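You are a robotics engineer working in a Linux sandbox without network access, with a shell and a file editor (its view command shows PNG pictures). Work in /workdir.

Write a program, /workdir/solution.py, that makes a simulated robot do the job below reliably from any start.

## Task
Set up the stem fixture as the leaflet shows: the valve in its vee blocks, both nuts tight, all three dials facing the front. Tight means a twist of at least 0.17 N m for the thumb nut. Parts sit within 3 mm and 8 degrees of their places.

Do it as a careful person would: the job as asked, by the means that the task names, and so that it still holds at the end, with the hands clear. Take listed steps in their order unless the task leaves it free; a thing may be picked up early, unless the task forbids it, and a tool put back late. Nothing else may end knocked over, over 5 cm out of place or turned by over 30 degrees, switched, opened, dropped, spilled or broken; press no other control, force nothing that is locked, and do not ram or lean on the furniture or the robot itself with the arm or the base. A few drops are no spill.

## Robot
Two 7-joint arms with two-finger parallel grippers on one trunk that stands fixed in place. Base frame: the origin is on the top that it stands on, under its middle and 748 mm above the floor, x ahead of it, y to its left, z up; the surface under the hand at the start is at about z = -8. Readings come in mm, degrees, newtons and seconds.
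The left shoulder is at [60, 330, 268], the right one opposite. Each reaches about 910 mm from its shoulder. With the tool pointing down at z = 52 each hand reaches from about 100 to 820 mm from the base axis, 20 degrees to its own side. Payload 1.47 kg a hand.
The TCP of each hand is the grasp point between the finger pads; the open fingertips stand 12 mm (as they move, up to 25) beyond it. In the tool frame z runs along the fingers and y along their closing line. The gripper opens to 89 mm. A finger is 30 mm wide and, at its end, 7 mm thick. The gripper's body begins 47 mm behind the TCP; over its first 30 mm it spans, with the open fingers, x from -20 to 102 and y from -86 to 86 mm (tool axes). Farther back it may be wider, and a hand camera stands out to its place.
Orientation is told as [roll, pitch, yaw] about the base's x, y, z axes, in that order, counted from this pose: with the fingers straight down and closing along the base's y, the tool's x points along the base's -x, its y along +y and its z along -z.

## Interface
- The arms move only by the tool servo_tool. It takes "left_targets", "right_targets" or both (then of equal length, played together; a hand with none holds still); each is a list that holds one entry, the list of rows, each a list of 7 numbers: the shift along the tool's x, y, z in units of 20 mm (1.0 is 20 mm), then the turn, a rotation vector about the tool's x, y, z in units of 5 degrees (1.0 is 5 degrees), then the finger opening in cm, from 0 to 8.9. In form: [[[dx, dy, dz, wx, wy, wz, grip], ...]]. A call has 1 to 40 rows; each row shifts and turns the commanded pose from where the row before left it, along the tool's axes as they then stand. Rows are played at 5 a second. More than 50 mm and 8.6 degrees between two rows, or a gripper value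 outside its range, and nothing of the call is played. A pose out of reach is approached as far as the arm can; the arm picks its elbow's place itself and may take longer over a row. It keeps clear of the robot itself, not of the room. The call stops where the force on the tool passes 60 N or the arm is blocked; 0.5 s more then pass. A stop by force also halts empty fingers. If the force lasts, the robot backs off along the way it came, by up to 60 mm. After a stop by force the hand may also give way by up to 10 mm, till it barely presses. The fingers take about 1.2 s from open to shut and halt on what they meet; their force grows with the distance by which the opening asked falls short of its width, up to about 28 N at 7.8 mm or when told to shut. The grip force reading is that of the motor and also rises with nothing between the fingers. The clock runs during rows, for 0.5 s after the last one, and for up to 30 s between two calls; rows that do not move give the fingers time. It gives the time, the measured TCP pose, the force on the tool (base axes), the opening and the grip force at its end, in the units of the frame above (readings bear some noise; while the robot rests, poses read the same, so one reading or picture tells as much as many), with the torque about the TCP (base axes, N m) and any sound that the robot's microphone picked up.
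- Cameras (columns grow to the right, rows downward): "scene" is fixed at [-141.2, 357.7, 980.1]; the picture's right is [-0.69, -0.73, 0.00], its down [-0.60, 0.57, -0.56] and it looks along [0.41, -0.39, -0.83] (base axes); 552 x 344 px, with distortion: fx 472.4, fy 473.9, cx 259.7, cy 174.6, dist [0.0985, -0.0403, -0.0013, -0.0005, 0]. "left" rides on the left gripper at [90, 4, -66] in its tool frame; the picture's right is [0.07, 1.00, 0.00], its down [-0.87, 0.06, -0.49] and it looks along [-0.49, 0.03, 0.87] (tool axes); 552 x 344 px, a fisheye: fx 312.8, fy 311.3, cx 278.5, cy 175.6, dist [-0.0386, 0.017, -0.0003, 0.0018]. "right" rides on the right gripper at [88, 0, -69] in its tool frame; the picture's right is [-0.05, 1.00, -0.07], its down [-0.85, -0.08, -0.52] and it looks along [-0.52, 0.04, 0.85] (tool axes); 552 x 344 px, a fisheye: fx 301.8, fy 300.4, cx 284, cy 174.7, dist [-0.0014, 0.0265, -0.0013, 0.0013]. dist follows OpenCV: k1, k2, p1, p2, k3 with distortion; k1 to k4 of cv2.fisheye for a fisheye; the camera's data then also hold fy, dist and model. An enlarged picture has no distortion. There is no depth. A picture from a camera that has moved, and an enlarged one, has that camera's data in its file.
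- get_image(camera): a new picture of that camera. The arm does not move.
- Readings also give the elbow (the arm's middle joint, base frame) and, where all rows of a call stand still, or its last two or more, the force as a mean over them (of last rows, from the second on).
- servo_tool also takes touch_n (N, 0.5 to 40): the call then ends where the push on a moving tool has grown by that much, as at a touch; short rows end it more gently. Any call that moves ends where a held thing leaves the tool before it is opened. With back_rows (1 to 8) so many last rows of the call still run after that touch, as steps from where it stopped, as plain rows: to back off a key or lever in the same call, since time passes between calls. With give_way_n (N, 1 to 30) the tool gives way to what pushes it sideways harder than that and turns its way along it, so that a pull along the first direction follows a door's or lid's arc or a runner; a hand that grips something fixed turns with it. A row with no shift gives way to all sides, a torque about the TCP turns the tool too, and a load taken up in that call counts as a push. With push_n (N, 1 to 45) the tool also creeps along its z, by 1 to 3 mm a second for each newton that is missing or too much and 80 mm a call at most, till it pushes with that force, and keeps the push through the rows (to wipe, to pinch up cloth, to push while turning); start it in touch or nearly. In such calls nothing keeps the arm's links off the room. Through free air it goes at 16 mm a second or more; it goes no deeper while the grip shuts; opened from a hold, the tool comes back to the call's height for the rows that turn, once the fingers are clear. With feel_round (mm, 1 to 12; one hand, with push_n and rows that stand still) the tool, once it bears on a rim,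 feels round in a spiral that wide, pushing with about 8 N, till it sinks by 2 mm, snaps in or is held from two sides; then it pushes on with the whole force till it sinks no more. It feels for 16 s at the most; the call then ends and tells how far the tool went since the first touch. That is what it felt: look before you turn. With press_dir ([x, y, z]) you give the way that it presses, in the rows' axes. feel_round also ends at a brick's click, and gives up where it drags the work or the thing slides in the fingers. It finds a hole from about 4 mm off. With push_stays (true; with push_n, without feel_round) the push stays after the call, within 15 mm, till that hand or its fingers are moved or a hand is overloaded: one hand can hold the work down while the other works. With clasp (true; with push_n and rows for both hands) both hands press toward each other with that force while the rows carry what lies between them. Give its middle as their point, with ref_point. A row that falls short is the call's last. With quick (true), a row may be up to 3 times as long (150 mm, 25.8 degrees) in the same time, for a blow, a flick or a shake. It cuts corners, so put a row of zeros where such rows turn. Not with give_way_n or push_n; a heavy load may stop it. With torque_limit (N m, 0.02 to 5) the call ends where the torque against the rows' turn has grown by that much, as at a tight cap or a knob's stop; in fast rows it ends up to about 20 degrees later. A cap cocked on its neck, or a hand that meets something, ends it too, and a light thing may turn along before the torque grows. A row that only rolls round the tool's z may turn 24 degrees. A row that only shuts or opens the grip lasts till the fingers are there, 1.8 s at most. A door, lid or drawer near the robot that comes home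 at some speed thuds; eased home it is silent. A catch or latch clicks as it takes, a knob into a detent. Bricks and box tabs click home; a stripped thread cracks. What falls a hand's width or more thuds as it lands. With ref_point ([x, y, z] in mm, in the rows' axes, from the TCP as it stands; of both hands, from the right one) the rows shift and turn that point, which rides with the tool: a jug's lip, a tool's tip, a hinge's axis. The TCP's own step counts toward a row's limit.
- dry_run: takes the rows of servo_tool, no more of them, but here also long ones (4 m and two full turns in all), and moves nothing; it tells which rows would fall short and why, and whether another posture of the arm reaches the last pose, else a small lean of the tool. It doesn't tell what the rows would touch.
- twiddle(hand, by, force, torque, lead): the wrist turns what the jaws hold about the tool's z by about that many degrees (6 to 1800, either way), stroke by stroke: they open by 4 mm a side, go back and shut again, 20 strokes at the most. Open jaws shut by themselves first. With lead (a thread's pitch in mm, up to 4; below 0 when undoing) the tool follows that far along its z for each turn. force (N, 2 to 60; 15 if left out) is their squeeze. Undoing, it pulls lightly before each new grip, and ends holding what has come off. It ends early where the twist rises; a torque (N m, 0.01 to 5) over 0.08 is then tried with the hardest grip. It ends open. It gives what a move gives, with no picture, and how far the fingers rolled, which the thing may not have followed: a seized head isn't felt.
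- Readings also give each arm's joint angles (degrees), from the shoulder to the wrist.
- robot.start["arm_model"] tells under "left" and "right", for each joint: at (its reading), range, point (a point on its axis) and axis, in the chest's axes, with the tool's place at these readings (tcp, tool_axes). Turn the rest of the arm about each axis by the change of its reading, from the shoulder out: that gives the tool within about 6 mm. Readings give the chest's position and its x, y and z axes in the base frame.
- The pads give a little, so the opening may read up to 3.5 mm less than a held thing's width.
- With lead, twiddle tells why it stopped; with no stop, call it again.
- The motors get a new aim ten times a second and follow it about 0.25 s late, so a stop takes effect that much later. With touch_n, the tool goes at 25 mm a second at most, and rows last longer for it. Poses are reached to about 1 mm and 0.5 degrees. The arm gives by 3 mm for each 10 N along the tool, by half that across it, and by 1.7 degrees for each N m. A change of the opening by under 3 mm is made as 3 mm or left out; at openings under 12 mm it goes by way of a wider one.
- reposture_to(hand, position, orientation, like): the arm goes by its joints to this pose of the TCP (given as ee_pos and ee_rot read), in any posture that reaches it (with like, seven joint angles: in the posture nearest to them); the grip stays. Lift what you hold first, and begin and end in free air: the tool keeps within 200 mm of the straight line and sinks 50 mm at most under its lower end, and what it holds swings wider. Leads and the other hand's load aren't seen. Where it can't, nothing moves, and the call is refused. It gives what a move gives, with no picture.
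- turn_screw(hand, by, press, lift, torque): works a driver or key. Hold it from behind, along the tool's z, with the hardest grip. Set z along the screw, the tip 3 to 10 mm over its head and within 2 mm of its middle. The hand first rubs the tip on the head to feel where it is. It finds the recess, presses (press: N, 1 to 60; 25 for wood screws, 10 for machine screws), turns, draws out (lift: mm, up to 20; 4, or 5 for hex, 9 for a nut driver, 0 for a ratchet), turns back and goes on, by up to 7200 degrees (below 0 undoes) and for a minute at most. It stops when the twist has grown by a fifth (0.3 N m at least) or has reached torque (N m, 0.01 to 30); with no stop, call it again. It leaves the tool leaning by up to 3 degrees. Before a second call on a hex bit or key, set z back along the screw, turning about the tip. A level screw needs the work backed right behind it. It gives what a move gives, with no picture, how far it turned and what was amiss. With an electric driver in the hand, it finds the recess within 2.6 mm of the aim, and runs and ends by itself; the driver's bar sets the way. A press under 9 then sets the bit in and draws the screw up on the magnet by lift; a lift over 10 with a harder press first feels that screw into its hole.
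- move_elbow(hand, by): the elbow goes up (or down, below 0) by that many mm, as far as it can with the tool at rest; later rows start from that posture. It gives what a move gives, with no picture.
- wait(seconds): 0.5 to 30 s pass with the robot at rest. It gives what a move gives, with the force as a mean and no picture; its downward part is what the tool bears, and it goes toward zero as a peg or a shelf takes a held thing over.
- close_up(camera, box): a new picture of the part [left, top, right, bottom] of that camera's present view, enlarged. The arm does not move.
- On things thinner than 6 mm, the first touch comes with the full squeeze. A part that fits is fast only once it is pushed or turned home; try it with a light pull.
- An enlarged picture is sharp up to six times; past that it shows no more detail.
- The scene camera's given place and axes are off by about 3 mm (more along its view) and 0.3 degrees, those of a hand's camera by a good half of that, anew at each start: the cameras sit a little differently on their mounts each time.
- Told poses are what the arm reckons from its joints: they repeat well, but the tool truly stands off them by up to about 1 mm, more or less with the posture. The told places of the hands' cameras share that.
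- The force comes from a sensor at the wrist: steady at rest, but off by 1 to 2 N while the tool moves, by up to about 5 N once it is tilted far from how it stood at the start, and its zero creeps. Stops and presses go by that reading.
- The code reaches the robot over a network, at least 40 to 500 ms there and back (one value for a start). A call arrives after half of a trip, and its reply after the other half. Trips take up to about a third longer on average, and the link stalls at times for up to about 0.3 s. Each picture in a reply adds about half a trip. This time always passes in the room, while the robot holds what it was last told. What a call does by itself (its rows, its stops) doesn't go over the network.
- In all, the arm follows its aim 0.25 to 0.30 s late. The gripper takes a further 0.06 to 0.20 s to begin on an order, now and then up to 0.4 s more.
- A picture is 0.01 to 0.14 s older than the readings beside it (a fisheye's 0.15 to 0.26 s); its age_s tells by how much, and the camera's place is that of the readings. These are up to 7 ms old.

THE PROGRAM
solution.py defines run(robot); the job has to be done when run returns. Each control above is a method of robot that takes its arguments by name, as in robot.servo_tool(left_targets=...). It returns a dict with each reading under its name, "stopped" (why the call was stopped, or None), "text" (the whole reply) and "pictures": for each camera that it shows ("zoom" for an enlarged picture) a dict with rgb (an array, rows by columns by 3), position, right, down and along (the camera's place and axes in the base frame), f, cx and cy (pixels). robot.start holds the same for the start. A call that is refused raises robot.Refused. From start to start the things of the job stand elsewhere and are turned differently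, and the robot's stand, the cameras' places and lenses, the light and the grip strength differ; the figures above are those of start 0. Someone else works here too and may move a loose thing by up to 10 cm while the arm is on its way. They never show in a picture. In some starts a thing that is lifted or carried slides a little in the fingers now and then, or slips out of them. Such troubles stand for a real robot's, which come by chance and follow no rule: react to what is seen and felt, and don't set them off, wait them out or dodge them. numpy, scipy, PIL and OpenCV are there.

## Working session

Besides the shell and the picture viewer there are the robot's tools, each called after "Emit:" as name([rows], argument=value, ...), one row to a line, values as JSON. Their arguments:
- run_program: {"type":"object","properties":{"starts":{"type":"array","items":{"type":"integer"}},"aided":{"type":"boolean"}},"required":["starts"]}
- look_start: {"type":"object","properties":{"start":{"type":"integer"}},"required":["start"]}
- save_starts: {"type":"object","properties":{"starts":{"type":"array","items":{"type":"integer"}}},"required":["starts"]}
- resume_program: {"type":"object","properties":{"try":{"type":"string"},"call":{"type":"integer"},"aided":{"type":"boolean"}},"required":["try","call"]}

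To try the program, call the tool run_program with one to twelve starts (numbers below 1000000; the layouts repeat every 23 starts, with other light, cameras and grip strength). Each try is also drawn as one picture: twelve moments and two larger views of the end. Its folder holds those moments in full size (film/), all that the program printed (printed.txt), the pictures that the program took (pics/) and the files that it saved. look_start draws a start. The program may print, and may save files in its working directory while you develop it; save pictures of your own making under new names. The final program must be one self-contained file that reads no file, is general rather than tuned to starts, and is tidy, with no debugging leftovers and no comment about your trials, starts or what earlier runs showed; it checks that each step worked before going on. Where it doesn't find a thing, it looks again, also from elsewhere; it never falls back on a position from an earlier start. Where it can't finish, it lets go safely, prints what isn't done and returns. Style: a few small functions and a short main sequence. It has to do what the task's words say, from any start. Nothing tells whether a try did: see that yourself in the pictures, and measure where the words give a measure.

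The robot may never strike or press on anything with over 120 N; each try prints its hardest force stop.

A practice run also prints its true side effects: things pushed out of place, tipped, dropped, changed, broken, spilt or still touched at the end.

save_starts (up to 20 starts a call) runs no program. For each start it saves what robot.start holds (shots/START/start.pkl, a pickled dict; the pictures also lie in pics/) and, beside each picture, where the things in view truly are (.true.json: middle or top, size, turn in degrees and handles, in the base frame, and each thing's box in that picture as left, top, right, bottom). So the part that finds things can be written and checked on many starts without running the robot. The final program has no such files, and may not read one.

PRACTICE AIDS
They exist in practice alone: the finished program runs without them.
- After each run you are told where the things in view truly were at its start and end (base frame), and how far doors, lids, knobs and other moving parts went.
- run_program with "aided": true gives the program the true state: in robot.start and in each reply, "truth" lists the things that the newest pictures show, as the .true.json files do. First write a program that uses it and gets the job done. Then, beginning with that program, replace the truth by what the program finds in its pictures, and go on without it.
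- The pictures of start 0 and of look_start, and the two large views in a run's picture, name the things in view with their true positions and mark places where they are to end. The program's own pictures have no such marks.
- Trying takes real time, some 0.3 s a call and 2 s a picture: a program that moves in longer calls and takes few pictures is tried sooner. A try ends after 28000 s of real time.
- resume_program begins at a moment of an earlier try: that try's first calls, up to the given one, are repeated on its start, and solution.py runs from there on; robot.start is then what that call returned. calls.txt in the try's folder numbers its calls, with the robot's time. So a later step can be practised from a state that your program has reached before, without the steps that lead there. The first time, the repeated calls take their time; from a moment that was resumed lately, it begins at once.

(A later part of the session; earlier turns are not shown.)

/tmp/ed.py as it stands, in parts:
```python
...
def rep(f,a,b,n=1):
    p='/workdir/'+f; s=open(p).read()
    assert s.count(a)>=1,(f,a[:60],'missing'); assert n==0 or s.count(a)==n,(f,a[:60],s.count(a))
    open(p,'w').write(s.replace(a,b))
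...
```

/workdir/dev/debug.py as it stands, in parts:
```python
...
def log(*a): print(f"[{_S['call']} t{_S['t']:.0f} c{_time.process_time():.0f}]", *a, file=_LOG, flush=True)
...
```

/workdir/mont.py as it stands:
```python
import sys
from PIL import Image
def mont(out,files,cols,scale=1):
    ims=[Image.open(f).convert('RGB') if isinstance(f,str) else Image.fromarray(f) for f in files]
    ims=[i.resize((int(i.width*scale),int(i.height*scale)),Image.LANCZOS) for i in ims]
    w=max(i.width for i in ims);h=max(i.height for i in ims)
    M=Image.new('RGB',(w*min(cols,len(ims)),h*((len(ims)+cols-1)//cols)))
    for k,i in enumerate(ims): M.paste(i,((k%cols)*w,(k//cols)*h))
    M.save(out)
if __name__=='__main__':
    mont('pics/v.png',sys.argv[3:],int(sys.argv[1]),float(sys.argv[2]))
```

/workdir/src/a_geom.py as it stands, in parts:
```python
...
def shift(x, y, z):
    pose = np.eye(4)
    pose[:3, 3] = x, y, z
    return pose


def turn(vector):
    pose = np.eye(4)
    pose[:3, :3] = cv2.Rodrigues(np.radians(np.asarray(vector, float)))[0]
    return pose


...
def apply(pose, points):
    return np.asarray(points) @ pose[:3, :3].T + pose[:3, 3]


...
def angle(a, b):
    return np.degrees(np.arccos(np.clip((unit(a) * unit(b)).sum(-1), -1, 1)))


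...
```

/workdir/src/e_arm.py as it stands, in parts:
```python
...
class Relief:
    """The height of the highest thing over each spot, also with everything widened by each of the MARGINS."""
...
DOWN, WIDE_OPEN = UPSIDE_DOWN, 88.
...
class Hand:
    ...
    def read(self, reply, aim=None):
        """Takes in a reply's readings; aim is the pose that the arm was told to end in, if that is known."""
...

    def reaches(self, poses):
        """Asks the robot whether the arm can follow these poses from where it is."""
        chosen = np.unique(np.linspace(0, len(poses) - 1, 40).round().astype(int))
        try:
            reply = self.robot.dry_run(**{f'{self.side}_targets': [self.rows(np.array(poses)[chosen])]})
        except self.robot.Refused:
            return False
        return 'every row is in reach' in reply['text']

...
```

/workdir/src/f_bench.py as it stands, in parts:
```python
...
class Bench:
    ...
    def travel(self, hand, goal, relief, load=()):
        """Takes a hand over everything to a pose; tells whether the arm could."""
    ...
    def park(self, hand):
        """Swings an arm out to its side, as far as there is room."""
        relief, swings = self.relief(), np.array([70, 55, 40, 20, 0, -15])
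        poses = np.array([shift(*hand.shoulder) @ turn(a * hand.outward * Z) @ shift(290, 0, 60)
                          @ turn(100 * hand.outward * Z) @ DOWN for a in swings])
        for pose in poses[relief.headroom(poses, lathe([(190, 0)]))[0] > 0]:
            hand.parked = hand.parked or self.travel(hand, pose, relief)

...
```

```bash
cd /workdir && cat src/g_survey.py src/h_plan.py; cat dev/ed.py; cat dev/x_trace.py; cat ms.sh lg.sh
```

```text
# ---------------------------------------------------------------- getting to know the bench

SURE, GOOD, LIKELY, DOUBTFUL = .62, .5, .42, .3


def find_plate(bench):
    """Looks down with both hands, from farther forward if need be; gives the pictures that show the plate."""
    shape, relief = shape_of('plate', 1.02), Relief(bench.things, 200)
    for ahead, lean in ((340, 28), (440, 34), (280, 12)):
        views = []
        for hand in sorted(bench.hands, key=lambda h: h.outward * h.pose[1, 3]):
            lookout = shift(ahead, 270 * hand.outward, 420) @ turn(90 * hand.outward * Z) @ DOWN @ turn(lean * Y)
            bench.travel(hand, lookout, relief)
        for hand in bench.hands:
            views.append(bench.picture(hand, apply(hand.pose, [-60, 0, 400]), 400))
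        score, pose = find_large(shape, [p for view in views for p in tone_spots(shape, view, bench.floor)], views)
        if score > .3:
            bench.things.append(Thing('plate', shape, pose, True))
            return views
    raise Mishap('the plate is not to be seen')


def find_leaflet(bench, views):
    """Notes the leaflet beside the plate, and the wall behind it, as things to keep clear of."""
    sides = bench.plate.pose @ spins(2)
    score, pose = best_of(find_large(shape_of('leaflet edge', 1.), apply(side, box([-80, 80], [220], [0])), views,
                                     side @ turn(-24 * Z) @ spins(25, 50), 110) for side in sides)
    if score < .12:
        raise Mishap('the leaflet is not to be seen')
    leaflet = Thing('large leaflet', shape_of('leaflet', 1.3), pose, True)
    bench.things += [leaflet, Thing('wall', shape_of('wall', 1.), pose, True)]
    for x in (-200, 200):
        with suppress(Mishap):
            views = views + [bench.look(apply(pose, [x, 0, 0]), 240, 480, unit(Z - .4 * pose[:3, 1]))]
    left, right = leaflet_ends(pose, views)
    leaflet.name, leaflet.shape = 'leaflet', shape_of('leaflet', (right - left) / 400)
    leaflet.pose = pose @ shift((left + right) / 2, 0, 0)


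def pictures_round_plate(bench, hand):
    """Pictures from low over the plate, with the hand turned another way for each."""
    bench.make_room(hand)
    relief, views = bench.relief(), []
    for x, roll in ((-80, 90), (80, 90), (0, 0), (0, -90)):
        spot = apply(bench.plate.pose, [x, 0, PLATE_TOP])
        heading = bearing(spot - hand.shoulder) - roll * hand.outward + 180
        if bench.travel(hand, shift(*spot + 115 * Z) @ turn(heading * Z) @ DOWN, relief):
            views.append(bench.picture(hand, spot + 25 * hand.pose[:3, 0], 115))
    return views


def fit_plate(pose, scale, views, hands, reaches):
    """Fits the plate's pose and size and each camera's error together; gives (match, pose, scale, errors)."""
    shape, sides = shape_of('plate', scale), [hand.side for hand in hands]

    def pose_in(x, view):
        error, offset = np.split(x[5:].reshape(2, 9)[sides.index(view.side)], [6])
        placed = shift(*offset) @ pose @ nudge([*x[:3], 0, 0, x[3]]) @ np.diag([1 + x[4]] * 3 + [1])
        return view.pose @ inv(nudge(error)) @ inv(view.pose) @ placed

    x = adjust(shape, pose_in, [6, 6, 6, 2, .03] + 2 * [1.5, 1.5, 2, .15, .15, .15, .7, .7, .01], views, reaches)
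    score = np.mean([match(shape, pose_in(x, view), [view]) for view in views])
    return score, pose @ nudge([*x[:3], 0, 0, x[3]]), round(scale * (1 + x[4]), 3), x[5:].reshape(2, 9)


def measure_plate(bench):
    """Settles which side is the plate's front, the size of the kit, the table's height and the cameras' errors."""
    views = [view for hand in bench.hands for view in pictures_round_plate(bench, hand)]
    if not views:
        raise Mishap('the plate is out of reach')
    coarse = [view.halved() for view in views]
    _, pose, scale, _ = best_of(fit_plate(bench.plate.pose, scale, coarse, bench.hands, (8, 6, 4, 3, 2, 2))
                                for scale in (.98, 1.02, 1.06))
    _, pose, bench.scale, errors = best_of(fit_plate(pose @ spin, scale, views, bench.hands, (8, 6, 4, 3, 2, 2))
                                           for spin in spins(2))
    bench.plate.pose, bench.plate.shape, bench.floor = pose, shape_of('plate', bench.scale), pose[2, 3]
    for hand, error in zip(bench.hands, errors):
        hand.mount_error = nudge(error)


def touch_plate(bench):
    """Feels the plate's height with each hand, and shifts the camera's place to agree with it."""
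    spots = bench.plate.pose @ np.array([shift(x, y, PLATE_TOP * bench.scale) for x, y, _ in
                                         box([0, -20, 20, -60, 60, -90, 90], [0, -32, 32], [0])])
    poses, gaps = np.vstack([spot @ spins(4) @ DOWN @ shift(0, 0, -fingertip(0)) for spot in spots]), []
    for hand in sorted(bench.hands, key=lambda h: h.parked):
        relief = bench.relief()
        pose = poses[(relief.crowding(shift(0, 0, 5) @ poses, hand.skin(0, 0)) + hand.strain(poses)).argmin()]
        bench.make_room(hand)
        if bench.travel(hand, shift(0, 0, 100) @ pose, relief):
            hand.grip(0)
            if hand.move(shift(0, 0, 7) @ pose, touch_n=6) and not hand.rise(-14, 1, touch_n=3):
                hand.settle()
                gaps.append(hand.pose[2, 3] - pose[2, 3])
                hand.mount_error = inv(hand.mount) @ shift(0, 0, -gaps[-1]) @ hand.mount @ hand.mount_error
            hand.rise(100)
    lift = np.mean(gaps or [0])
    bench.floor += lift
    for thing in bench.things[1:]:
        thing.pose = shift(0, 0, lift) @ thing.pose


def level_at(bench, point):
    """The spot on the table, tray or plate that lies under a point."""
    tops = [apply(thing.pose, thing.shape.solids[0])[:, 2].max() for thing in bench.named(*SUPPORTS)
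            if (abs(apply(inv(thing.pose), point)[:2]) < thing.shape.solids[0].max(0)[:2]).all()]
    return np.r_[point[:2], max(tops, default=bench.floor)]


def find_tray(bench, views):
    shape = shape_of('tray', bench.scale)
    points = [point for view in views for point in tone_spots(shape, view, bench.floor)]
    for point in points + list(apply(bench.plate.pose, box([320, -320], [20], [0]))):
        with suppress(Mishap):
            view = bench.look(point, 240, 450)
            score, pose = find_large(shape, tone_spots(shape, view, bench.floor), [view], spreads=ON_LEVEL)
            if score > .35:
                bench.things.append(Thing('tray', shape, pose, True))
                return


def note_long(bench, hand, view):
    """Adds the bridge and the valve to the known things, if they are new and the view shows them."""
    for name, turns, slack in (('bridge', spins(45, 180), 105), ('valve', spins(60) @ ON_SIDE, 20)):
        shape = shape_of(name, bench.scale)
        for point in tone_spots(shape, view, bench.floor):
            if bench.lacks(name) and in_open(view, [point])[0] and view.shows(np.array([point]))[0]:
                score, pose = find_large(shape, [level_at(bench, point)], [view], turns, slack, freedom(name, turns[0]))
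                if score > .25:
                    close = bench.picture(hand, pose[:3, 3], shape.radius + 30)
                    score, pose = track(shape, pose, [close], freedom(name, pose), 25)
                if score > LIKELY:
                    bench.things.append(Thing(name, shape, pose))


def note_small(bench, view, point, least):
    """Adds the small part that a view shows at a point, if it matches well enough; gives the match.

    Among like matches, a part that is still missing and that lies in a usual way is preferred.
    """
    found, view = [(0, 0, None, None)], view.without(bench.things, 1)
    for handy, name in product((True, False), SMALL):
        if best_of(found)[0] < SURE or (handy and name != 'dial'):
            score, pose = find_small(name, shape_of(name, bench.scale), level_at(bench, point), view, handy)
            found.append((score - .15 * (not bench.lacks(name)) - .06 * (not handy), score, pose, name))
    _, score, pose, name = best_of(found)
    if score > least:
        shape, sight = shape_of(name, bench.scale), pose[:3, 3] - view.eye
        gap = apply(pose, shape.corners)[:, 2].min() - level_at(bench, pose[:3, 3])[2]
        bench.things.append(Thing(name, shape, shift(*-gap * sight / sight[2]) @ pose))
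    return score


def inspect(bench, point, tried):
    """Looks at the bench about a point, enlarges all that is not known, and goes up to what stays doubtful."""
    hand = bench.aim(point, 430)
    view, doubtful = bench.picture(hand, point, 240), []
    note_long(bench, hand, view)
    for _ in range(16):
        spots = [spot for spot in busy_spots(view.without(bench.things, 3), bench.floor)
                 if in_work_area(bench, spot, 100) and all(norm(spot - old) > 14 for old in tried)]
        if not spots:
            break
        tried.append(spots[0])
        if DOUBTFUL < note_small(bench, bench.picture(hand, spots[0], 72), spots[0], GOOD) <= GOOD:
            doubtful.append(spots[0])
    for spot in doubtful:
        with suppress(Mishap):
            note_small(bench, bench.look(spot, 72, 250), spot, LIKELY)
    return view


def in_work_area(bench, points, margin):
    return (abs(apply(inv(bench.plate.pose), points)[..., :2]) < [520 + margin, 260 + margin]).all(-1) & (points[..., 0] > 0)


def search(bench, names, near):
    """Looks over the bench, beginning near a point, till all things of these names are known."""
    for margin in (0, 100):
        spots = box(range(20, 1000, 40), range(-900, 901, 40), [bench.floor])
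        spots = spots[in_work_area(bench, spots, margin)]
        for thing in bench.named('robot', 'leaflet', 'wall'):
            spots = spots[thing.shape.outside(apply(inv(thing.pose), spots + 20 * Z)) > 0]
        point, tried = near, []
        while len(spots) and any(map(bench.lacks, names)):
            with suppress(Mishap):
                view = inspect(bench, point, tried)
                spots = spots[~(view.shows(spots) & in_open(view, spots))]
            spots = spots[norm(spots - point, axis=1) > 70]
            if len(spots):
                worth = (norm(spots - spots[:, None], axis=2) < 190) @ np.exp(-norm(spots - point, axis=1) / 500)
                point = spots[worth.argmax()]


# ---------------------------------------------------------------- choosing a hand and a grip

PLAY = 9.  # how much wider than a part the fingers open


@dataclass
class Plan:
    """A hand takes a part of that width at the tool pose pick and lets it go at place."""
    cost: float = np.inf
    part: Thing = None
    hand: Hand = None
    width: float = 0.
    pick: np.ndarray = None
    place: np.ndarray = None

    @property
    def goal(self):
        return self.place @ inv(self.pick) @ self.part.pose


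@lru_cache
def grips(name, scale, central):
    """For each way to grip a part: its width, tool poses in the part's frame and their costs."""
    ways, corners = [], shape_of(name, scale).corners
    for x, z, heading, width, across, along, cost in GRIPS[name]:
        frame, tip = shift(x * scale, 0, z * scale) @ turn(heading * Z), fingertip(width * scale)
        pitches, offsets = ([0], [0]) if central else (np.arange(0, 360, 7.5), [-10, -5, 0, 5, 10])
        options = np.array(list(product(pitches, offsets, [-7, -3, 0, 2.5, 5, 8, 12])))
        tools = np.array([frame @ turn(pitch * Y) @ DOWN @ shift(off, 0, depth - tip) for pitch, off, depth in options])
        patch = apply(frame, box(np.linspace(-across, across, 7), [0], np.linspace(-along, along, 7)) * scale)
        inside = np.array([apply_each(inv(tools), point) for point in patch])
        held = ramp(np.minimum(15.5 - abs(inside[..., 0]), tip - inside[..., 2]), 0, 4).mean(0)
        proud = corners[abs(apply(inv(frame), corners)[:, 1]) > width * scale / 2 + .5][::4]
        for corner in proud:
            spot = apply_each(inv(tools), corner)
            held[(abs(spot[:, 0]) < 17) & (spot[:, 2] < tip + 1.5)] = 0
        costs = cost + 2.5 * ramp(held, .7, .1) ** 2 + (options[:, 1] / 18) ** 2 + options[:, 2] / 200
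        ways.append((width * scale, tools[held > .17], costs[held > .17]))
    return ways


def plan_move(bench, part, goals, goal_costs=0., central=False):
    """The cheapest way to take a part to one of the goals in one go."""
    relief, best = bench.relief(part), Plan()
    starts = part.pose @ symmetries(part.name)
    for lean, (width, tools, costs) in product((5, 68), grips(part.name, bench.scale, central)):
        picks, places = starts[:, None] @ tools, goals[:, None] @ tools
        steep = [poses[..., 2, 2] < -np.cos(np.radians(lean)) for poses in (picks, places)]
        usable = steep[0].any(0) & steep[1].any(0) & (costs + .5 + (lean > 5) < best.cost)
        if not usable.any():
            continue
        pick_costs, place_costs = (handling_costs(bench, relief, poses, chosen & usable, width)
                                   for poses, chosen in zip((picks, places), steep))
        place_costs += np.reshape(goal_costs, (-1, 1))
        totals = costs + pick_costs.min(1) + place_costs.min(1) + [[.15 * hand.parked] for hand in bench.hands]
        h, k = np.unravel_index(totals.argmin(), totals.shape)
        if totals[h, k] < best.cost:
            best = Plan(totals[h, k], part, bench.hands[h], width,
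                        picks[pick_costs[h, :, k].argmin(), k], places[place_costs[h, :, k].argmin(), k])
    return best


def handling_costs(bench, relief, poses, chosen, width):
    """For each hand and each of the chosen tool poses: the cost of opening or shutting the fingers there."""
    costs = np.full((2, *chosen.shape), np.inf)
    costs[:, chosen] = [hand.strain(poses[chosen]) for hand in bench.hands]
    chosen = np.isfinite(costs).any(0)
    jaws = fingers(round(width), round(width + PLAY)).skin
    costs[:, chosen] += relief.crowding(poses[chosen], jaws)
    for hand, own in zip(bench.hands, costs):
        chosen = np.isfinite(own)
        own[chosen] += np.where(relief.headroom(poses[chosen], hand.body.skin[::3])[2] > 4, 0, np.inf)
    return costs


def free_spot(bench, part):
    """A clear spot of the table that both hands reach well, away from where a part lies."""
    spots = box(range(160, 620, 20), range(-500, 501, 20), [bench.floor])
    spots = spots[in_work_area(bench, spots, -50)]
    relief, poses = bench.relief(part), np.array([shift(*spot) for spot in spots])
    costs = sum(ramp(abs(norm((spots - hand.shoulder)[:, :2], axis=1) - 430), 50, 500) for hand in bench.hands)
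    for radius, weight in ((10, 9), (30, 9), (50, 3), (70, .6), (100, .2)):
        costs += weight * (relief.headroom(poses, ring(radius, 1))[2] < 0)
    return spots[(costs + (norm(spots - part.middle, axis=1) < 60)).argmin()]


def plan_aside(bench, part):
    """The cheapest way to lay a part on a clear spot, if possible in a handier way."""
    spot, rolls = free_spot(bench, part), spins(2) if part.name in ROUND else symmetries(part.name)
    gaps = (0, 4, 14) if part.name in ('nut', 'bush') else (0,)
    choices = list(product(enumerate(RESTS[part.name]), spins(12), rolls, gaps))
    goals = [laid(part.shape, spin @ rest @ roll, spot + gap * Z) for (_, rest), spin, roll, gap in choices]
    costs = [20 * rank * (part.name not in ('dial', 'valve')) + gap / 2 for (rank, _), _, _, gap in choices]
    return plan_move(bench, part, np.array(goals), costs)


def rehearsed(bench, planner, *arguments):
    """The planner's cheapest plan that the robot says the arm can follow."""
    for _ in range(12):
        plan = planner(bench, *arguments)
        if not plan.hand:
            break
        bench.make_room(plan.hand)
        hand, relief, way = plan.hand, bench.relief(plan.part), [plan.hand.aim]
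        load = apply(inv(plan.pick) @ plan.part.pose, plan.part.shape.corners)
        for goal, roll in ((plan.pick, hand.roll), (plan.place, 0)):
            leg = hand.route(way[-1], roll, goal, relief, load) or []
            way += leg[::len(leg) // 16 + 1] + leg[-1:] + [goal]
            if not leg or not hand.reaches(way):
                hand.snags.append(goal)
                break
        else:
            return plan
    return Plan()


import sys
def rep(f,a,b,n=1):
    p='/workdir/'+f; s=open(p).read()
    assert s.count(a)>=1,(f,a[:60],'missing'); assert n==0 or s.count(a)==n,(f,a[:60],s.count(a))
    open(p,'w').write(s.replace(a,b))
def repdef(f,name,new):
    """replace a top-level def or method by name"""
    import re
    p='/workdir/'+f; L=open(p).read().split('\n')
    i=[k for k,l in enumerate(L) if re.match(r'\s*(def|class) '+name+r'\b',l)]; assert len(i)==1,(f,name,i); i=i[0]
    ind=len(L[i])-len(L[i].lstrip()); j=i+1
    while j<len(L) and (not L[j].strip() or len(L[j])-len(L[j].lstrip())>ind): j+=1
    if new:
        while not L[j-1].strip(): j-=1
    open(p,'w').write('\n'.join(L[:i]+(new.strip('\n').split('\n') if new else [])+L[j:]))
trace('plan_move','confirm','track','in_hand','work_home','touch_plate','measure_plate','note_small','leaflet_ends','free_spot','check_seat')
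_fs=find_small
def find_small(name, shape, point, view, handy):
    r=_fs(name, shape, point, view, handy)
    if r[0]>.3: log('    small',name,handy,_show(r))
    return r
_df=drift_of
def drift_of(bench, base, view):
    r=_df(bench, base, view); log('drift',(r@base.pose-base.pose)[:3,3],'%.2f'%rotation_vector(r)[2]); return r
_rf=refine
def refine(*a,**k):
    r=_rf(*a,**k); c=[f.name for f in _tb.extract_stack()[-4:-1]]
    if 'in_hand' in c or 'check_seat' in c: log('    refine','in_hand' if 'in_hand' in c else 'seat','%.2f'%r[0],'shift',(r[1]-a[1])[:3,3],'turn',rotation_vector(r[1]@inv(a[1])))
    return r
_pl=Hand.play
def _play(self, poses, **o):
    r=_pl(self, poses, **o)
    if r and not o and len(poses)>1: log('    err',(self.pose-poses[-1])[:3,3])
    return r
Hand.play=_play
#!/bin/bash
# ms.sh run starts... : steps and mishaps
r=$1; shift
for s in "$@"; do echo -n "$s: "; grep -E "STEP|MISHAP|heard|Error" runs/$(printf %03d $r)_start$s/log.txt | grep -v "does not come right" | sed -E 's/^\[([0-9]+) t[0-9]+ c[0-9]+\] STEP ([0-9]+).*/S\2@\1/; s/^\[([0-9]+) t[0-9]+ c[0-9]+\] MISHAP (the )?(.{0,48}).*/[\1 \3]/; s/^\[([0-9]+) t.*heard: ([a-z, ]{0,20}).*/<\1 \2>/' | tr '\n' ' '; echo; done
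#!/bin/bash
# lg.sh run start from to [width]  : log lines between call numbers
awk -v a=$3 -v b=$4 '{n=substr($1,2)+0; if(n>=a&&n<=b) print}' runs/$(printf %03d $1)_start$2/log.txt | sed -E 's/(left|right) joints allow[^]]*\]//; s/the force on the tool changed by as much as was asked[^.]*\.?/TOUCH/; s/ +/ /g; s/\[ /[/g; s/ cpu 0\.[0-9]//; s/stopped in row ([0-9]+) \((left|right) hand\):/@\1/; s/ t[0-9]+ c[0-9]+\]/]/' | if [ -z "$J" ]; then sed -E 's/ J \[[^]]*\]//'; else cat; fi | cut -c1-${5:-260}
```

```bash
cd /workdir && cat dev/debug.py; cat dev/util.py; cat sw.py; cat dv.py; cat build.py
```

```text
# ================= DEBUG HARNESS (not part of the final program)
import pickle as _pk, time as _time, traceback as _tb, os as _os, resource as _rs
np.set_printoptions(precision=1, suppress=True, linewidth=220)
_LOG = open('log.txt', 'w'); _VIEWS = open('views.pkl', 'wb'); _S = dict(n=0, call=0, t=0, truth={}, bench=None, last=None)
def log(*a): print(f"[{_S['call']} t{_S['t']:.0f} c{_time.process_time():.0f}]", *a, file=_LOG, flush=True)
def P(T):
    if T is None: return None
    return '(%.1f %.1f %.1f|x%.0f z%.0f/%.0f)' % (*T[:3, 3], bearing(T[:3, 0]), angle(T[:3, 2], Z), bearing(T[:3, 2]))
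class _Spy:
    def __init__(s, r): s._r = r; s.start = r.start; s.Refused = r.Refused
    def __getattr__(s, k):
        f = getattr(s._r, k)
        def g(**kw):
            _S['call'] += 1
            if _S['t'] - s.start['t'] > _LIM['time'] or _os.path.exists('/workdir/STOP'): raise _Cut('time')
            try: r = f(**kw)
            except s.Refused as e:
                log('  REFUSED', k, e); raise
            _S['t'] = r.get('t', _S['t']); _S['last'] = r
            if k in ('servo_tool', 'twiddle', 'reposture_to', 'move_elbow'):
                side = kw.get('hand') or ('left' if 'left_targets' in kw else 'right')
                o = {a: np.round(b, 2).tolist() for a, b in kw.items() if 'targets' not in a and a != 'hand'}
                n = len(kw[side + '_targets'][0]) if k == 'servo_tool' else k
                extra = [l for l in r['text'].split('\n') if l.strip() and not l.startswith(('t:', 'left_', 'right_', 'chest', 'truth', 'left joints', 'right joints'))]
                log('  .', side[0], n, o or '', np.array(r[side + '_ee_pos']), np.round(r[side + '_ee_rot']).astype(int), 'F', np.array(r[side + '_wrist_force']),
                    'w', r[side + '_grip_width'], 'J', np.round(r[side + '_joint angles']).astype(int), ' '.join(extra)[:420])
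            if k == 'dry_run' and 'every row is in reach' not in r['text']: log('  dry', r['text'][:330].replace('\n', ' '))
            return r
        return g
_pic = Hand.picture
def _picture(self, point, radius):
    v = _pic(self, point, radius); b = _S['bench']; v.n = _S['n']
    _pk.dump(dict(n=v.n, call=_S['call'], side=self.side, pose=v.pose, focal=v.focal, centre=v.centre, colour=self.table_colour, mask=cv2.imencode('.png', np.uint8(v.image[..., 3]))[1],
                  tool=self.pose, width=self.width, mount=self.mount, mount_error=self.mount_error, point=point, radius=radius, truth=_S['last'].get('truth'), floor=b.floor, scale=b.scale,
                  caller='/'.join(f.name for f in _tb.extract_stack()[-5:-1]), things=[(t.name, t.pose, t.fixed) for t in b.things]), _VIEWS); _VIEWS.flush()
    log('  pic', v.n, self.side, np.array(point), round(radius), 'f', round(v.focal)); _S['n'] += 1
    return v
Hand.picture = _picture
_init = Bench.__init__
def _binit(self, robot): _S['bench'] = self; _init(self, robot)
Bench.__init__ = _binit
_minit = Mishap.__init__
_LIM = dict(mishaps=9, time=2300)
class _Cut(Exception): pass
def _mi(self, *a):
    log('MISHAP', *a); _minit(self, *a); _LIM['mishaps'] -= 1
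    if _LIM['mishaps'] < 0: raise _Cut('too many mishaps')
Mishap.__init__ = _mi
def _show(x):
    if isinstance(x, np.ndarray): return P(x) if x.shape == (4, 4) else str(x) if x.size < 9 else f'<{x.shape}>'
    if isinstance(x, Thing): return x.name + P(x.pose)
    if isinstance(x, Hand): return x.side
    if isinstance(x, View): return f"v{getattr(x, 'n', '')}"
    if isinstance(x, (Bench, Shape, Relief)): return ''
    if isinstance(x, (list, tuple)): return '[' + ' '.join(_show(y) for y in x[:6]) + ']'
    if isinstance(x, (float, np.floating)): return '%.2f' % x
    if hasattr(x, '__dataclass_fields__'): return _show(list(vars(x).values()))
    return str(x)[:60]
def trace(*names):
    def wrap(f):
        def g(*a, **k):
            t = _time.process_time(); r = f(*a, **k)
            log(f.__name__, _show(a), '->', _show(r), 'cpu %.1f' % (_time.process_time() - t)); return r
        return g
    for n in names:
        if n in globals(): globals()[n] = wrap(globals()[n])
#EXTRA
_fit, _survey = fit, survey
def fit(bench, name, x, z):
    k = [s[:2] for s in _STEPS].index((name, x))
    _pk.dump(dict(k=k, start=_S['start'], floor=bench.floor, scale=bench.scale, things=[(t.name, t.pose, t.fixed, t.shape.radius / shape_of(t.name, 1.).radius) for t in bench.things[1:]],
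                  hands=[{a: getattr(h, a) for a in ('mount', 'mount_error', 'table_colour', 'parked', 'snags', 'opening')} for h in bench.hands]), open(f"ck{_S['call']}.pkl", 'wb'))
    log('STEP', k, name, x); _fit(bench, name, x, z)
_STEPS = list(STEPS)
def survey(bench):
    ck = _S.get('ck')
    if not ck: return _survey(bench)
    bench.floor, bench.scale = ck['floor'], ck['scale']
    bench.things += [Thing(n, shape_of(n, round(s, 3)), T, f) for n, T, f, s in ck['things']]
    for h, d in zip(bench.hands, ck['hands']): vars(h).update(d)
_run = run
def run(robot):
    t = _time.time(); robot = _Spy(robot)
    if robot.start['t'] > 5:
        ck = _S['ck'] = _pk.load(open(open('/workdir/resume.txt').read().strip(), 'rb')); del STEPS[:ck['k']]
        robot.start = {**robot.start, **ck['start']}
    _S['start'] = {k: robot.start[k] for k in ('arm_model', 'chest position')}
    _S['start']['pictures'] = {k: dict(v, rgb=np.zeros((344, 552, 0))) for k, v in robot.start['pictures'].items()}
    try: _run(robot)
    except _Cut as e: print('CUT', e)
    except Exception:
        log(_tb.format_exc()); print(_tb.format_exc()[-700:])
import glob,pickle,sys,numpy as np
np.set_printoptions(precision=2,suppress=True,linewidth=200)
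sys.path.insert(0,'/workdir')
from mont import mont
for _f in sorted(glob.glob('/workdir/src/*.py')): exec(compile(open(_f).read(),_f,'exec'))
def raw_view(s,e=None):
    T=np.eye(4);T[:3]=np.c_[s['right'],s['down'],s['along'],s['position']]
    T[:3,:3]=Rotation.from_matrix(T[:3,:3]).as_matrix()
    if e is not None: T=T@nudge(e)
    return View(np.dstack([s['rgb']/140,np.ones(s['rgb'].shape[:2])]).astype(np.float32),T,s['f'],(s['cx'],s['cy']),side=s.get('cam'))
def overlay(view,items=(),k=1,gain=(140,140,140),text=None):
    im=np.clip(view.image[...,:3]*gain,0,255).astype(np.uint8); im=cv2.resize(im,None,fx=k,fy=k,interpolation=cv2.INTER_CUBIC)
    for sh,T in items:
        _,px,n,l=drawing(sh,T,view); t=n[:,::-1]*[1,-1]*l[:,None]*.22
        for a,b in zip(px-t,px+t): cv2.line(im,tuple(np.int32(((a+.5)*k-.5)*16)),tuple(np.int32(((b+.5)*k-.5)*16)),(255,0,255),1,cv2.LINE_AA,4)
    if text: cv2.putText(im,text,(3,12),0,.42,(255,255,0),1,cv2.LINE_AA)
    return im
import os,time
def rundir(r,st): return f'/workdir/runs/{int(r):03d}_start{st}'
def metas(d):
    out=[];f=open(d+'/views.pkl','rb')
    while True:
        try: out.append(pickle.load(f))
        except EOFError: break
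    fs=sorted(glob.glob(d+'/pics/*_zoom.png'),key=lambda s:int(os.path.basename(s).split('_')[0]))
    if len(fs)==len(out)+1: fs=fs[1:]
    for m,fn in zip(out,fs): m['file']=fn
    return out
BODY=robot_body([(60,330,268),(60,-330,268)])
def load(m):
    rgb=cv2.imread(m['file'])[...,::-1]; mask=cv2.imdecode(m['mask'],0)
    v=View(np.dstack([rgb/m['colour'],mask]).astype(np.float32),m['pose'],m['focal'],m['centre'],[BODY],m['side']); v.n=m['n']; v.m=m
    return v
def P(T):
    if T is None: return None
    return '(%.1f %.1f %.1f|x%.0f z%.0f/%.0f)' % (*T[:3, 3], bearing(T[:3, 0]), angle(T[:3, 2], Z), bearing(T[:3, 2]))
NAMES={'vee block':'vee block','end stop':'end stop','spacer pillar':'pillar','gauge bridge':'bridge','setting valve':'valve','gauge bush':'bush','dial gauge':'dial','thumb nut':'nut'}
def truth_of(ms):
    out={}
    for m in ms:
        for t in m['truth'] or []: out[(t['name'],tuple(t['centre']))]=dict(t,name=NAMES[t['name']])
    return list(out.values())
def things_of(m):
    return [BODY]+[Thing(n,shape_of(n,1.06 if n=='leaflet' else 1. if n=='wall' else m['scale']),T,f) for n,T,f in m['things'] if n!='robot']
def compare(things,tr,lim=3):
    o=[];used=set()
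    for t in tr:
        c=np.array(t['centre']);cand=[x for x in things if x.name==t['name']]
        ctr=lambda x: x.middle
        x=min(cand,key=lambda x:norm(ctr(x)-c),default=None)
        if x is None or norm(ctr(x)-c)>25: o.append(f"MISS {t['name']}{c}t{t['tilt']:.0f}"); continue
        used.add(x); d=ctr(x)-c; dt=angle(x.pose[:3,2],Z)-t['tilt']
        if norm(d)>lim or (abs(dt)>6 and x.name!='valve'): o.append(f"{x.name}{c} d{d.round(1)} t{t['tilt']:.0f}{dt:+.0f}")
    return o+[f"EXTRA {x.name}{P(x.pose)}" for x in things if x.name in COUNTS and x not in used]
class FakeRobot:
    Refused=KeyError
    def __init__(s): s.start=pickle.load(open('/workdir/shots/0/start.pkl','rb'))
def bench_of(m):
    b=Bench(FakeRobot()); b.things=things_of(m); b.floor,b.scale=m['floor'],m['scale']; return b
def at_call(ms,c): return [m for m in ms if m['call']<=c][-1]
import re,glob,numpy as np,pickle,sys
from scipy.spatial.transform import Rotation as Ro
s=pickle.load(open('/workdir/shots/0/start.pkl','rb'))
def fk(side,J):
    a=s['arm_model'][side]; T=np.eye(4); pts=[]
    for k in range(7):
        p=np.array(a['point'][k]); pts.append(T[:3,:3]@p+T[:3,3]); M=np.eye(4); M[:3,:3]=Ro.from_rotvec(np.array(a['axis'][k])*(J[k]-a['at'][k]),degrees=True).as_matrix(); M[:3,3]=p-M[:3,:3]@p; T=T@M
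    return pts[0],pts[3],pts[5]
def swivel(side,J):
    S,E,W=fk(side,J); u=(W-S)/np.linalg.norm(W-S); a=np.cross(u,E-S); b=np.cross(u,[0,0,1])
    return np.degrees(np.arctan2(np.cross(b,a)@u,a@b))*(1 if side=='right' else -1)
for st in sys.argv[2:]:
    o={'l':[],'r':[]}
    for l in open(f'/workdir/runs/{int(sys.argv[1]):03d}_start{st}/log.txt'):
        m=re.search(r' \. ([lr]) .* J \[([^\]]*)\]',l)
        if m: o[m[1]].append(swivel('left' if m[1]=='l' else 'right',[float(x) for x in m[2].split()]))
    for k in o: print(st,k,' '.join('%.0f'%c[np.abs(c).argmax()] for c in np.array_split(np.array(o[k]),16)))
# dv.py run start size radius n,n,cCALL... : views with the believed pose (taken from the next view's state) of the thing nearest the aim
exec(open('/workdir/dev/util.py').read())
ms=metas(rundir(sys.argv[1],sys.argv[2])); ims=[]; size=int(sys.argv[3])
for n in sys.argv[5].split(','):
    m=ms[int(n)] if n[0]!='c' else at_call(ms,int(n[1:])); v=load(m); nx=ms[min(m['n']+1,len(ms)-1)]
    th=min([t for t in things_of(nx)+things_of(m) if t.name in COUNTS],key=lambda t:round(norm(t.middle-m['point'])/15))
    ims.append(overlay(v.crop(m['point'],float(sys.argv[4]),size),[(th.shape,th.pose)] if norm(th.middle-m['point'])<25 and not os.environ.get('NO') else [],gain=(110,143,115),text=str(m['n'])))
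    print(m['n'],[(t['name'][-5:],t['centre'],t['tilt'],t['yaw']) for t in sorted(m['truth'] or [],key=lambda t:norm(t['centre']-m['point']))[:1]])
mont('pics/v.png',ims,min(len(ims),1400//size),1)
import glob,sys
src=''.join(open(f).read() for f in sorted(glob.glob('/workdir/src/*.py'))).rstrip()+'\n'
if len(sys.argv)>1:
    src+=open('/workdir/dev/debug.py').read().replace('#EXTRA',''.join(open(f).read() for f in sys.argv[1:] if f!='-'))
open('/workdir/solution.py','w').write(src); compile(src,'solution.py','exec'); print(src.count('\n'),'lines')
```

```bash
cd /workdir && ./ms.sh 16 2 3 4 5 6 7 8 10; python3 sw.py 16 7 2 | cut -c1-1500
```

```text
2: S0@106 S1@131 S2@154 S3@176 S4@202 [223 stopped in row 6 (right hand): the held thing le] S5@261 S6@287 [300 fingers did not get hold of the pillar] S7@325 S8@350 [363 stopped in row 1 (left hand): the held thing lef] S9@412 S10@453 S11@478 S12@501 S13@524 S14@559 S15@611 
3: S0@495 S1@517 [530 stopped in row 11 (left hand): the held thing le] [571 stopped in row 2 (left hand): the held thing lef] S2@750 S3@774 S4@796 [804 valve is not where it was] S5@887 S6@911 [935 pillar has slipped out] [938 stopped in row 3 (left hand): the force on the t] [952 pillar is not where it was] [1213 no pillar is to be found] 
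4: S0@259 S1@281 S2@303 S3@326 S4@348 S5@380 S6@404 S7@429 S8@451 S9@492 S10@534 S11@557 S12@581 S13@638 S14@862 
5: S0@206 [219 fingers did not get hold of the vee block] S1@241 [247 vee block is not where it was] S2@275 S3@298 S4@320 [328 valve is not where it was] S5@366 S6@390 S7@412 S8@434 S9@473 S10@515 S11@540 S12@563 [569 end stop is not where it was] S13@592 S14@629 [681 dial cannot be gripped] S15@750 [770 dial cannot be gripped] [795 dial cannot be gripped] [824 dial cannot be gripped] [849 dial cannot be gripped] [880 dial cannot be gripped] 
6: S0@266 S1@288 S2@310 S3@332 S4@354 S5@387 S6@412 S7@437 S8@459 [472 stopped in row 10 (left hand): the held thing le] S9@515 [531 nut is not where it was] [557 nut is not where it was] [588 nut is not where it was] S10@692 S11@715 S12@738 S13@820 S14@860 S15@915 
7: S0@153 S1@207 S2@230 S3@252 S4@274 [313 valve does not go home] S5@355 S6@378 S7@404 S8@427 S9@467 S10@505 S11@528 S12@551 S13@574 S14@611 [649 dial is out of reach] [683 dial is out of reach] [703 dial is out of reach] [716 dial is out of reach] [738 dial cannot be gripped] [776 dial is out of reach] [792 dial is out of reach] [824 dial is out of reach] [839 dial is out of reach] 
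8: S0@120 [128 vee block is not where it was] S1@156 S2@200 S3@223 S4@250 S5@280 S6@305 S7@330 S8@354 [367 stopped in row 3 (left hand): the held thing lef] S9@421 S10@460 S11@483 S12@505 S13@527 S14@580 S15@633 [687 stopped in row 1 (left hand): the held thing lef] [733 dial does not sit at its place] 
10: S0@128 S1@183 S2@206 S3@228 S4@253 S5@283 S6@307 S7@333 S8@355 S9@396 S10@441 S11@465 S12@488 S13@511 S14@549 S15@601 
7 l 56 85 3 47 -6 17 16 16 5 21 21 19 -5 6 8 25
7 r 35 -44 -21 -44 55 57 101 94 110 59 78 75 71 118 129 129
2 l 66 -63 -65 -112 -118 -22 -18 -19 44 -19 97 -23 33 37 2 24
2 r 50 66 12 68 40 37 52 55 47 -5 -6 12 27 24 32 79
```

```bash
cd /workdir && cat > /tmp/e1.py <<'EOF'
exec(open('/workdir/dev/ed.py').read())
rep('src/e_arm.py','''    def reaches(self, poses):''','''    def raise_elbow(self):
        """Brings the elbow back up if it has sagged to a side, which cramps the arm."""
        reach = apply(self.pose, -247 * Z) - self.shoulder
        if angle(np.cross(reach, self.reply[f'{self.side}_elbow'] - self.shoulder), np.cross(reach, Z)) > 45:
            with suppress(self.robot.Refused):
                self.read(self.robot.move_elbow(hand=self.side, by=300), self.aim)

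    def reaches(self, poses):''')
EOF
python3 /tmp/e1.py; cat > dev/x_elbow.py <<'EOF'
def run(robot):
    bench=Bench(robot); relief=Relief(bench.things,100)
    for hand in bench.hands:
        bench.park(hand)
    for hand in bench.hands:
        for k,(x,y,yaw) in enumerate([(400,100,0),(300,-50,90),(200,100,170),(500,400,-90),(150,550,0),(350,0,-100)]):
            ok=bench.travel(hand,shift(x,y*hand.outward,220)@turn(yaw*hand.outward*Z)@DOWN,relief)
            log('travel',ok,hand.reply[hand.side+'_elbow'])
            if k%2:
                try:
                    hand.read(robot.move_elbow(hand=hand.side,by=-200)); log('down',hand.reply[hand.side+'_elbow'])
                except robot.Refused: pass
            hand.raise_elbow(); log('up',hand.reply[hand.side+'_elbow'])
        bench.park(hand)
EOF
python3 build.py dev/x_elbow.py
```

```text
1708 lines
```

Emit:
run_program(starts=[7], aided=true)

```text
start 7: the program ran to its end; ended at 111 s after 46 calls; force stops 0; side effects: none; picture: runs/017_start7/film.png
truly, at the start (base frame, mm): vee block middle [439.0, -100.0, 13.0], turned 24.0 degrees; end stop middle [383.0, 7.0, 16.0], turned -77.0 degrees; spacer pillar middle [202.0, 275.0, 22.0], turned -4.0 degrees; vee block middle [327.0, 3.0, 13.0], turned -126.0 degrees; end stop middle [246.0, 138.0, 16.0], turned -145.0 degrees; spacer pillar middle [215.0, -105.0, 22.0], turned 170.0 degrees; gauge bridge middle [444.0, 263.0, 2.0], turned -72.0 degrees; setting valve middle [263.0, -490.0, 25.0], turned -164.0 degrees; gauge bush middle [235.0, -585.0, 14.0], turned 157.0 degrees; dial gauge middle [164.0, -473.0, 5.0], turned 144.0 degrees; gauge bush middle [296.0, -572.0, 14.0], turned 144.0 degrees; dial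 gauge middle [483.0, -486.0, 5.0], turned 0.0 degrees; gauge bush middle [415.0, -670.0, 6.0], turned -147.0 degrees; dial gauge middle [333.0, -290.0, 39.0], turned 23.0 degrees; thumb nut middle [367.0, 87.0, 3.0], turned -88.0 degrees; thumb nut middle [340.0, 170.0, 3.0], turned -72.0 degrees
truly, at the end (base frame, mm): vee block middle [439.0, -100.0, 13.0], turned 24.0 degrees; end stop middle [383.0, 7.0, 16.0], turned -77.0 degrees; spacer pillar middle [202.0, 275.0, 22.0], turned -4.0 degrees; vee block middle [327.0, 3.0, 13.0], turned -126.0 degrees; end stop middle [246.0, 138.0, 16.0], turned -145.0 degrees; spacer pillar middle [215.0, -105.0, 22.0], turned 170.0 degrees; gauge bridge middle [444.0, 263.0, 2.0], turned -72.0 degrees; setting valve middle [263.0, -490.0, 25.0], turned -164.0 degrees; gauge bush middle [235.0, -585.0, 14.0], turned 157.0 degrees; dial gauge middle [164.0, -473.0, 5.0], turned 144.0 degrees; gauge bush middle [296.0, -572.0, 14.0], turned 144.0 degrees; dial gauge middle [483.0, -486.0, 5.0], turned 0.0 degrees; gauge bush middle [415.0, -670.0, 6.0], turned -147.0 degrees; dial gauge middle [333.0, -290.0, 39.0], turned 23.0 degrees; thumb nut middle [367.0, 87.0, 3.0], turned -88.0 degrees; thumb nut middle [340.0, 170.0, 3.0], turned -72.0 degrees
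cpu 1 wall 55 pics 0 MB 132
```

```bash
cd /workdir && J=1 ./lg.sh 17 7 0 60 330; grep -i elbow runs/017_start7/calls.txt | head -5
```

```text
[2] . l 29 [158.7 602.6 327.3] [0 0 170] F [-0.1 0.3 0. ] w 89.0 J [3 -61 -41 130 -35 101 -38] 
[4] . r 32 [159.1 -602.4 327.9] [0 0 -170] F [-0.2 -0.2 0.2] w 89.0 J [-32 -43 -26 132 -17 88 -60] 
[6] . l 29 [399.2 99.6 219.6] [0 0 0] F [0.1 0.3 0.5] w 89.0 J [108 -28 -65 128 -28 68 -123] 
[6] travel True [142.1, 430.2, 536.1]
[6] up [142.1, 430.2, 536.1]
[8] . l 16 [298.4 -49.6 220. ] [0 0 90] F [0. 0.3 0.3] w 89.0 J [106 -5 -47 122 -4 61 -29] 
[8] travel True [93.8, 310.0, 563.1]
[9] . l move_elbow {'by': -200} [298.4 -50.1 219.9] [0 0 90] F [0.4 0. 0.3] w 89.0 J [164 -75 -68 116 -67 103 16] 
[9] down [341.9, 357.0, 361.0]
[10] . l move_elbow {'by': 300} [298.4 -49.5 219.7] [0 0 90] F [0.5 0.2 0.5] w 89.0 J [134 -12 -73 122 -13 63 -22] left hand out of reach, approached as far as the arm can: row 1
[10] up [129.2, 328.8, 558.2]
[12] . l 15 [200. 100. 219.8] [0 0 170] F [0. 0.3 0.2] w 89.0 J [92 -47 -28 152 -21 72 69] 
[12] travel True [90.9, 511.2, 502.1]
[12] up [90.9, 511.2, 502.1]
[14] . l 18 [500.4 400.2 221.2] [0 0 -90] F [-0.1 -0.4 1. ] w 89.0 J [67 -14 -71 122 -15 63 93] 
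[14] travel True [84.1, 399.9, 555.9]
[15] . l move_elbow {'by': -200} [500.8 400.1 220.2] [0 0 -90] F [0.1 0.1 0.7] w 89.0 J [98 -77 -67 116 -67 104 130] 
[15] down [146.0, 602.0, 354.1]
[16] . l move_elbow {'by': 300} [500.4 400. 220.6] [0 0 -90] F [0. 0.1 0.5] w 89.0 J [60 -10 -66 122 -11 62 89] left hand out of reach, approached as far as the arm can: row 1
[16] up [86.2, 381.0, 560.0]
[18] . l 16 [149.7 550.3 220.9] [0 0 0] F [0.7 -0.1 0.2] w 89.0 J [-17 -65 -38 155 -34 85 148] 
[18] travel True [-186.9, 288.9, 430.0]
[19] . l move_elbow {'by': 300} [150. 550. 221.] [0 0 0] F [0.2 0. 0.3] w 89.0 J [-56 -50 -10 157 -8 73 121] left hand out of reach, approached as far as the arm can: row 1
[19] up [-56.8, 176.0, 493.9]
[21] . l 22 [348.4 -1.1 221.1] [0 0 -100] F [0.2 -0.5 0.3] w 89.0 J [2 -8 46 124 6 62 124] 
[21] travel True [56.1, 293.0, 563.1]
[22] . l move_elbow {'by': -200} [348.5 -0.7 221.5] [0 0 -100] F [0. 0.1 0.9] w 89.0 J [-52 -64 71 119 59 93 84] left hand out of reach, approached as far as the arm can: row 1
[22] down [-61.0, 98.1, 411.0]
[23] . l move_elbow {'by': 300} [348.6 -0.1 220.7] [0 0 -100] F [-0.1 0. 0.4] w 89.0 J [-24 -15 68 124 16 63 116] left hand out of reach, approached as far as the arm can: row 1
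[23] up [26.1, 261.8, 556.2]
[25] . l 24 [159.6 602.5 328.8] [0 0 170] F [0. -0.5 1. ] w 89.0 J [-37 -41 -23 132 -15 87 -63] 
[27] . r 29 [400.5 -100.2 220.6] [0 0 0] F [-0.2 0. 0.5] w 89.0 J [36 -11 -2 130 0 61 -146] 
[27] travel True [57.9, -333.0, 565.6]
[27] up [57.9, -333.0, 565.6]
[29] . r 16 [300.8 50.2 221.4] [0 0 -90] F [0.1 0. 0.1] w 89.0 J [40 -3 17 122 1 62 -33] 
[29] travel True [76.1, -295.9, 562.9]
[30] . r move_elbow {'by': -200} [300.8 49.6 221.6] [0 0 -90] F [-0.2 0. 0.4] w 89.0 J [-44 -61 73 117 57 90 -75] right hand out of reach, approached as far as the arm can: row 1
[30] down [-85.0, -122.0, 423.9]
[31] . r move_elbow {'by': 300} [300.5 49.9 221.2] [0 0 -90] F [-0.1 0.1 0.1] w 89.0 J [-18 -11 72 121 12 63 -42] right hand out of reach, approached as far as the arm can: row 1
[31] up [37.0, -269.9, 558.9]
[33] . r 15 [199.4 -99.8 219.5] [0 0 -170] F [0.1 0.1 0.4] w 89.0 J [0 -62 45 150 39 84 10] 
[33] travel True [-182.0, -291.0, 436.0]
[34] . r move_elbow {'by': 300} [199.9 -99.6 219.4] [0 0 -170] F [-0.2 0.2 0.3] w 89.0 J [48 -42 9 153 6 68 43] right hand out of reach, approached as far as the arm can: row 1
[34] up [-50.8, -441.0, 521.0]
[36] . r 18 [500.2 -400.9 219.6] [0 0 90] F [0.2 0.1 0.5] w 89.0 J [4 -4 -13 123 -1 61 82] 
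[36] travel True [92.0, -340.1, 563.9]
[37] . r move_elbow {'by': -200} [499.8 -400.5 219.6] [0 0 90] F [0. 0. 0.3] w 89.0 J [93 -65 -71 118 -60 94 126] right hand out of reach, approached as far as the arm can: row 1
[37] down [122.1, -587.1, 405.2]
[38] . r move_elbow {'by': 300} [499.3 -400.1 219.6] [0 0 90] F [-0.1 0.2 0. ] w 89.0 J [60 -10 -66 123 -10 62 89] right hand out of reach, approached as far as the arm can: row 1
[38] up [86.0, -381.0, 560.1]
[40] . r 16 [150.6 -551. 220.5] [0 0 0] F [-0.1 -0.2 0.4] w 89.0 J [-17 -64 -38 155 -34 85 148] 
[40] travel True [-183.9, -289.0, 433.9]
[40] up [-183.9, -289.0, 433.9]
[42] . r 22 [348.5 -0.6 219.2] [0 0 100] F [-0.2 0. 0. ] w 89.0 J [57 -5 -8 124 -1 61 130] 
[42] travel True [78.9, -313.0, 564.9]
[43] . r move_elbow {'by': -200} [348.8 -0.5 219.7] [0 0 100] F [-0.1 0.1 0.4] w 89.0 J [150 -66 -70 119 -60 94 174] right hand out of reach, approached as far as the arm can: row 1
[43] down [310.0, -418.0, 403.0]
[44] . r move_elbow {'by': 300} [349. -0.7 219.5] [0 0 100] F [-0.1 0.2 0.4] w 89.0 J [120 -14 -67 124 -15 63 141] right hand out of reach, approached as far as the arm can: row 1
[44] up [128.0, -352.0, 556.9]
[46] . r 24 [159.6 -602.4 327.9] [0 0 -170] F [0.1 0. 0.2] w 89.0 J [46 -93 -34 124 -53 136 -6] 
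9 27.0 s move_elbow
10 28.9 s move_elbow
15 39.2 s move_elbow
16 41.2 s move_elbow
19 47.1 s move_elbow
```

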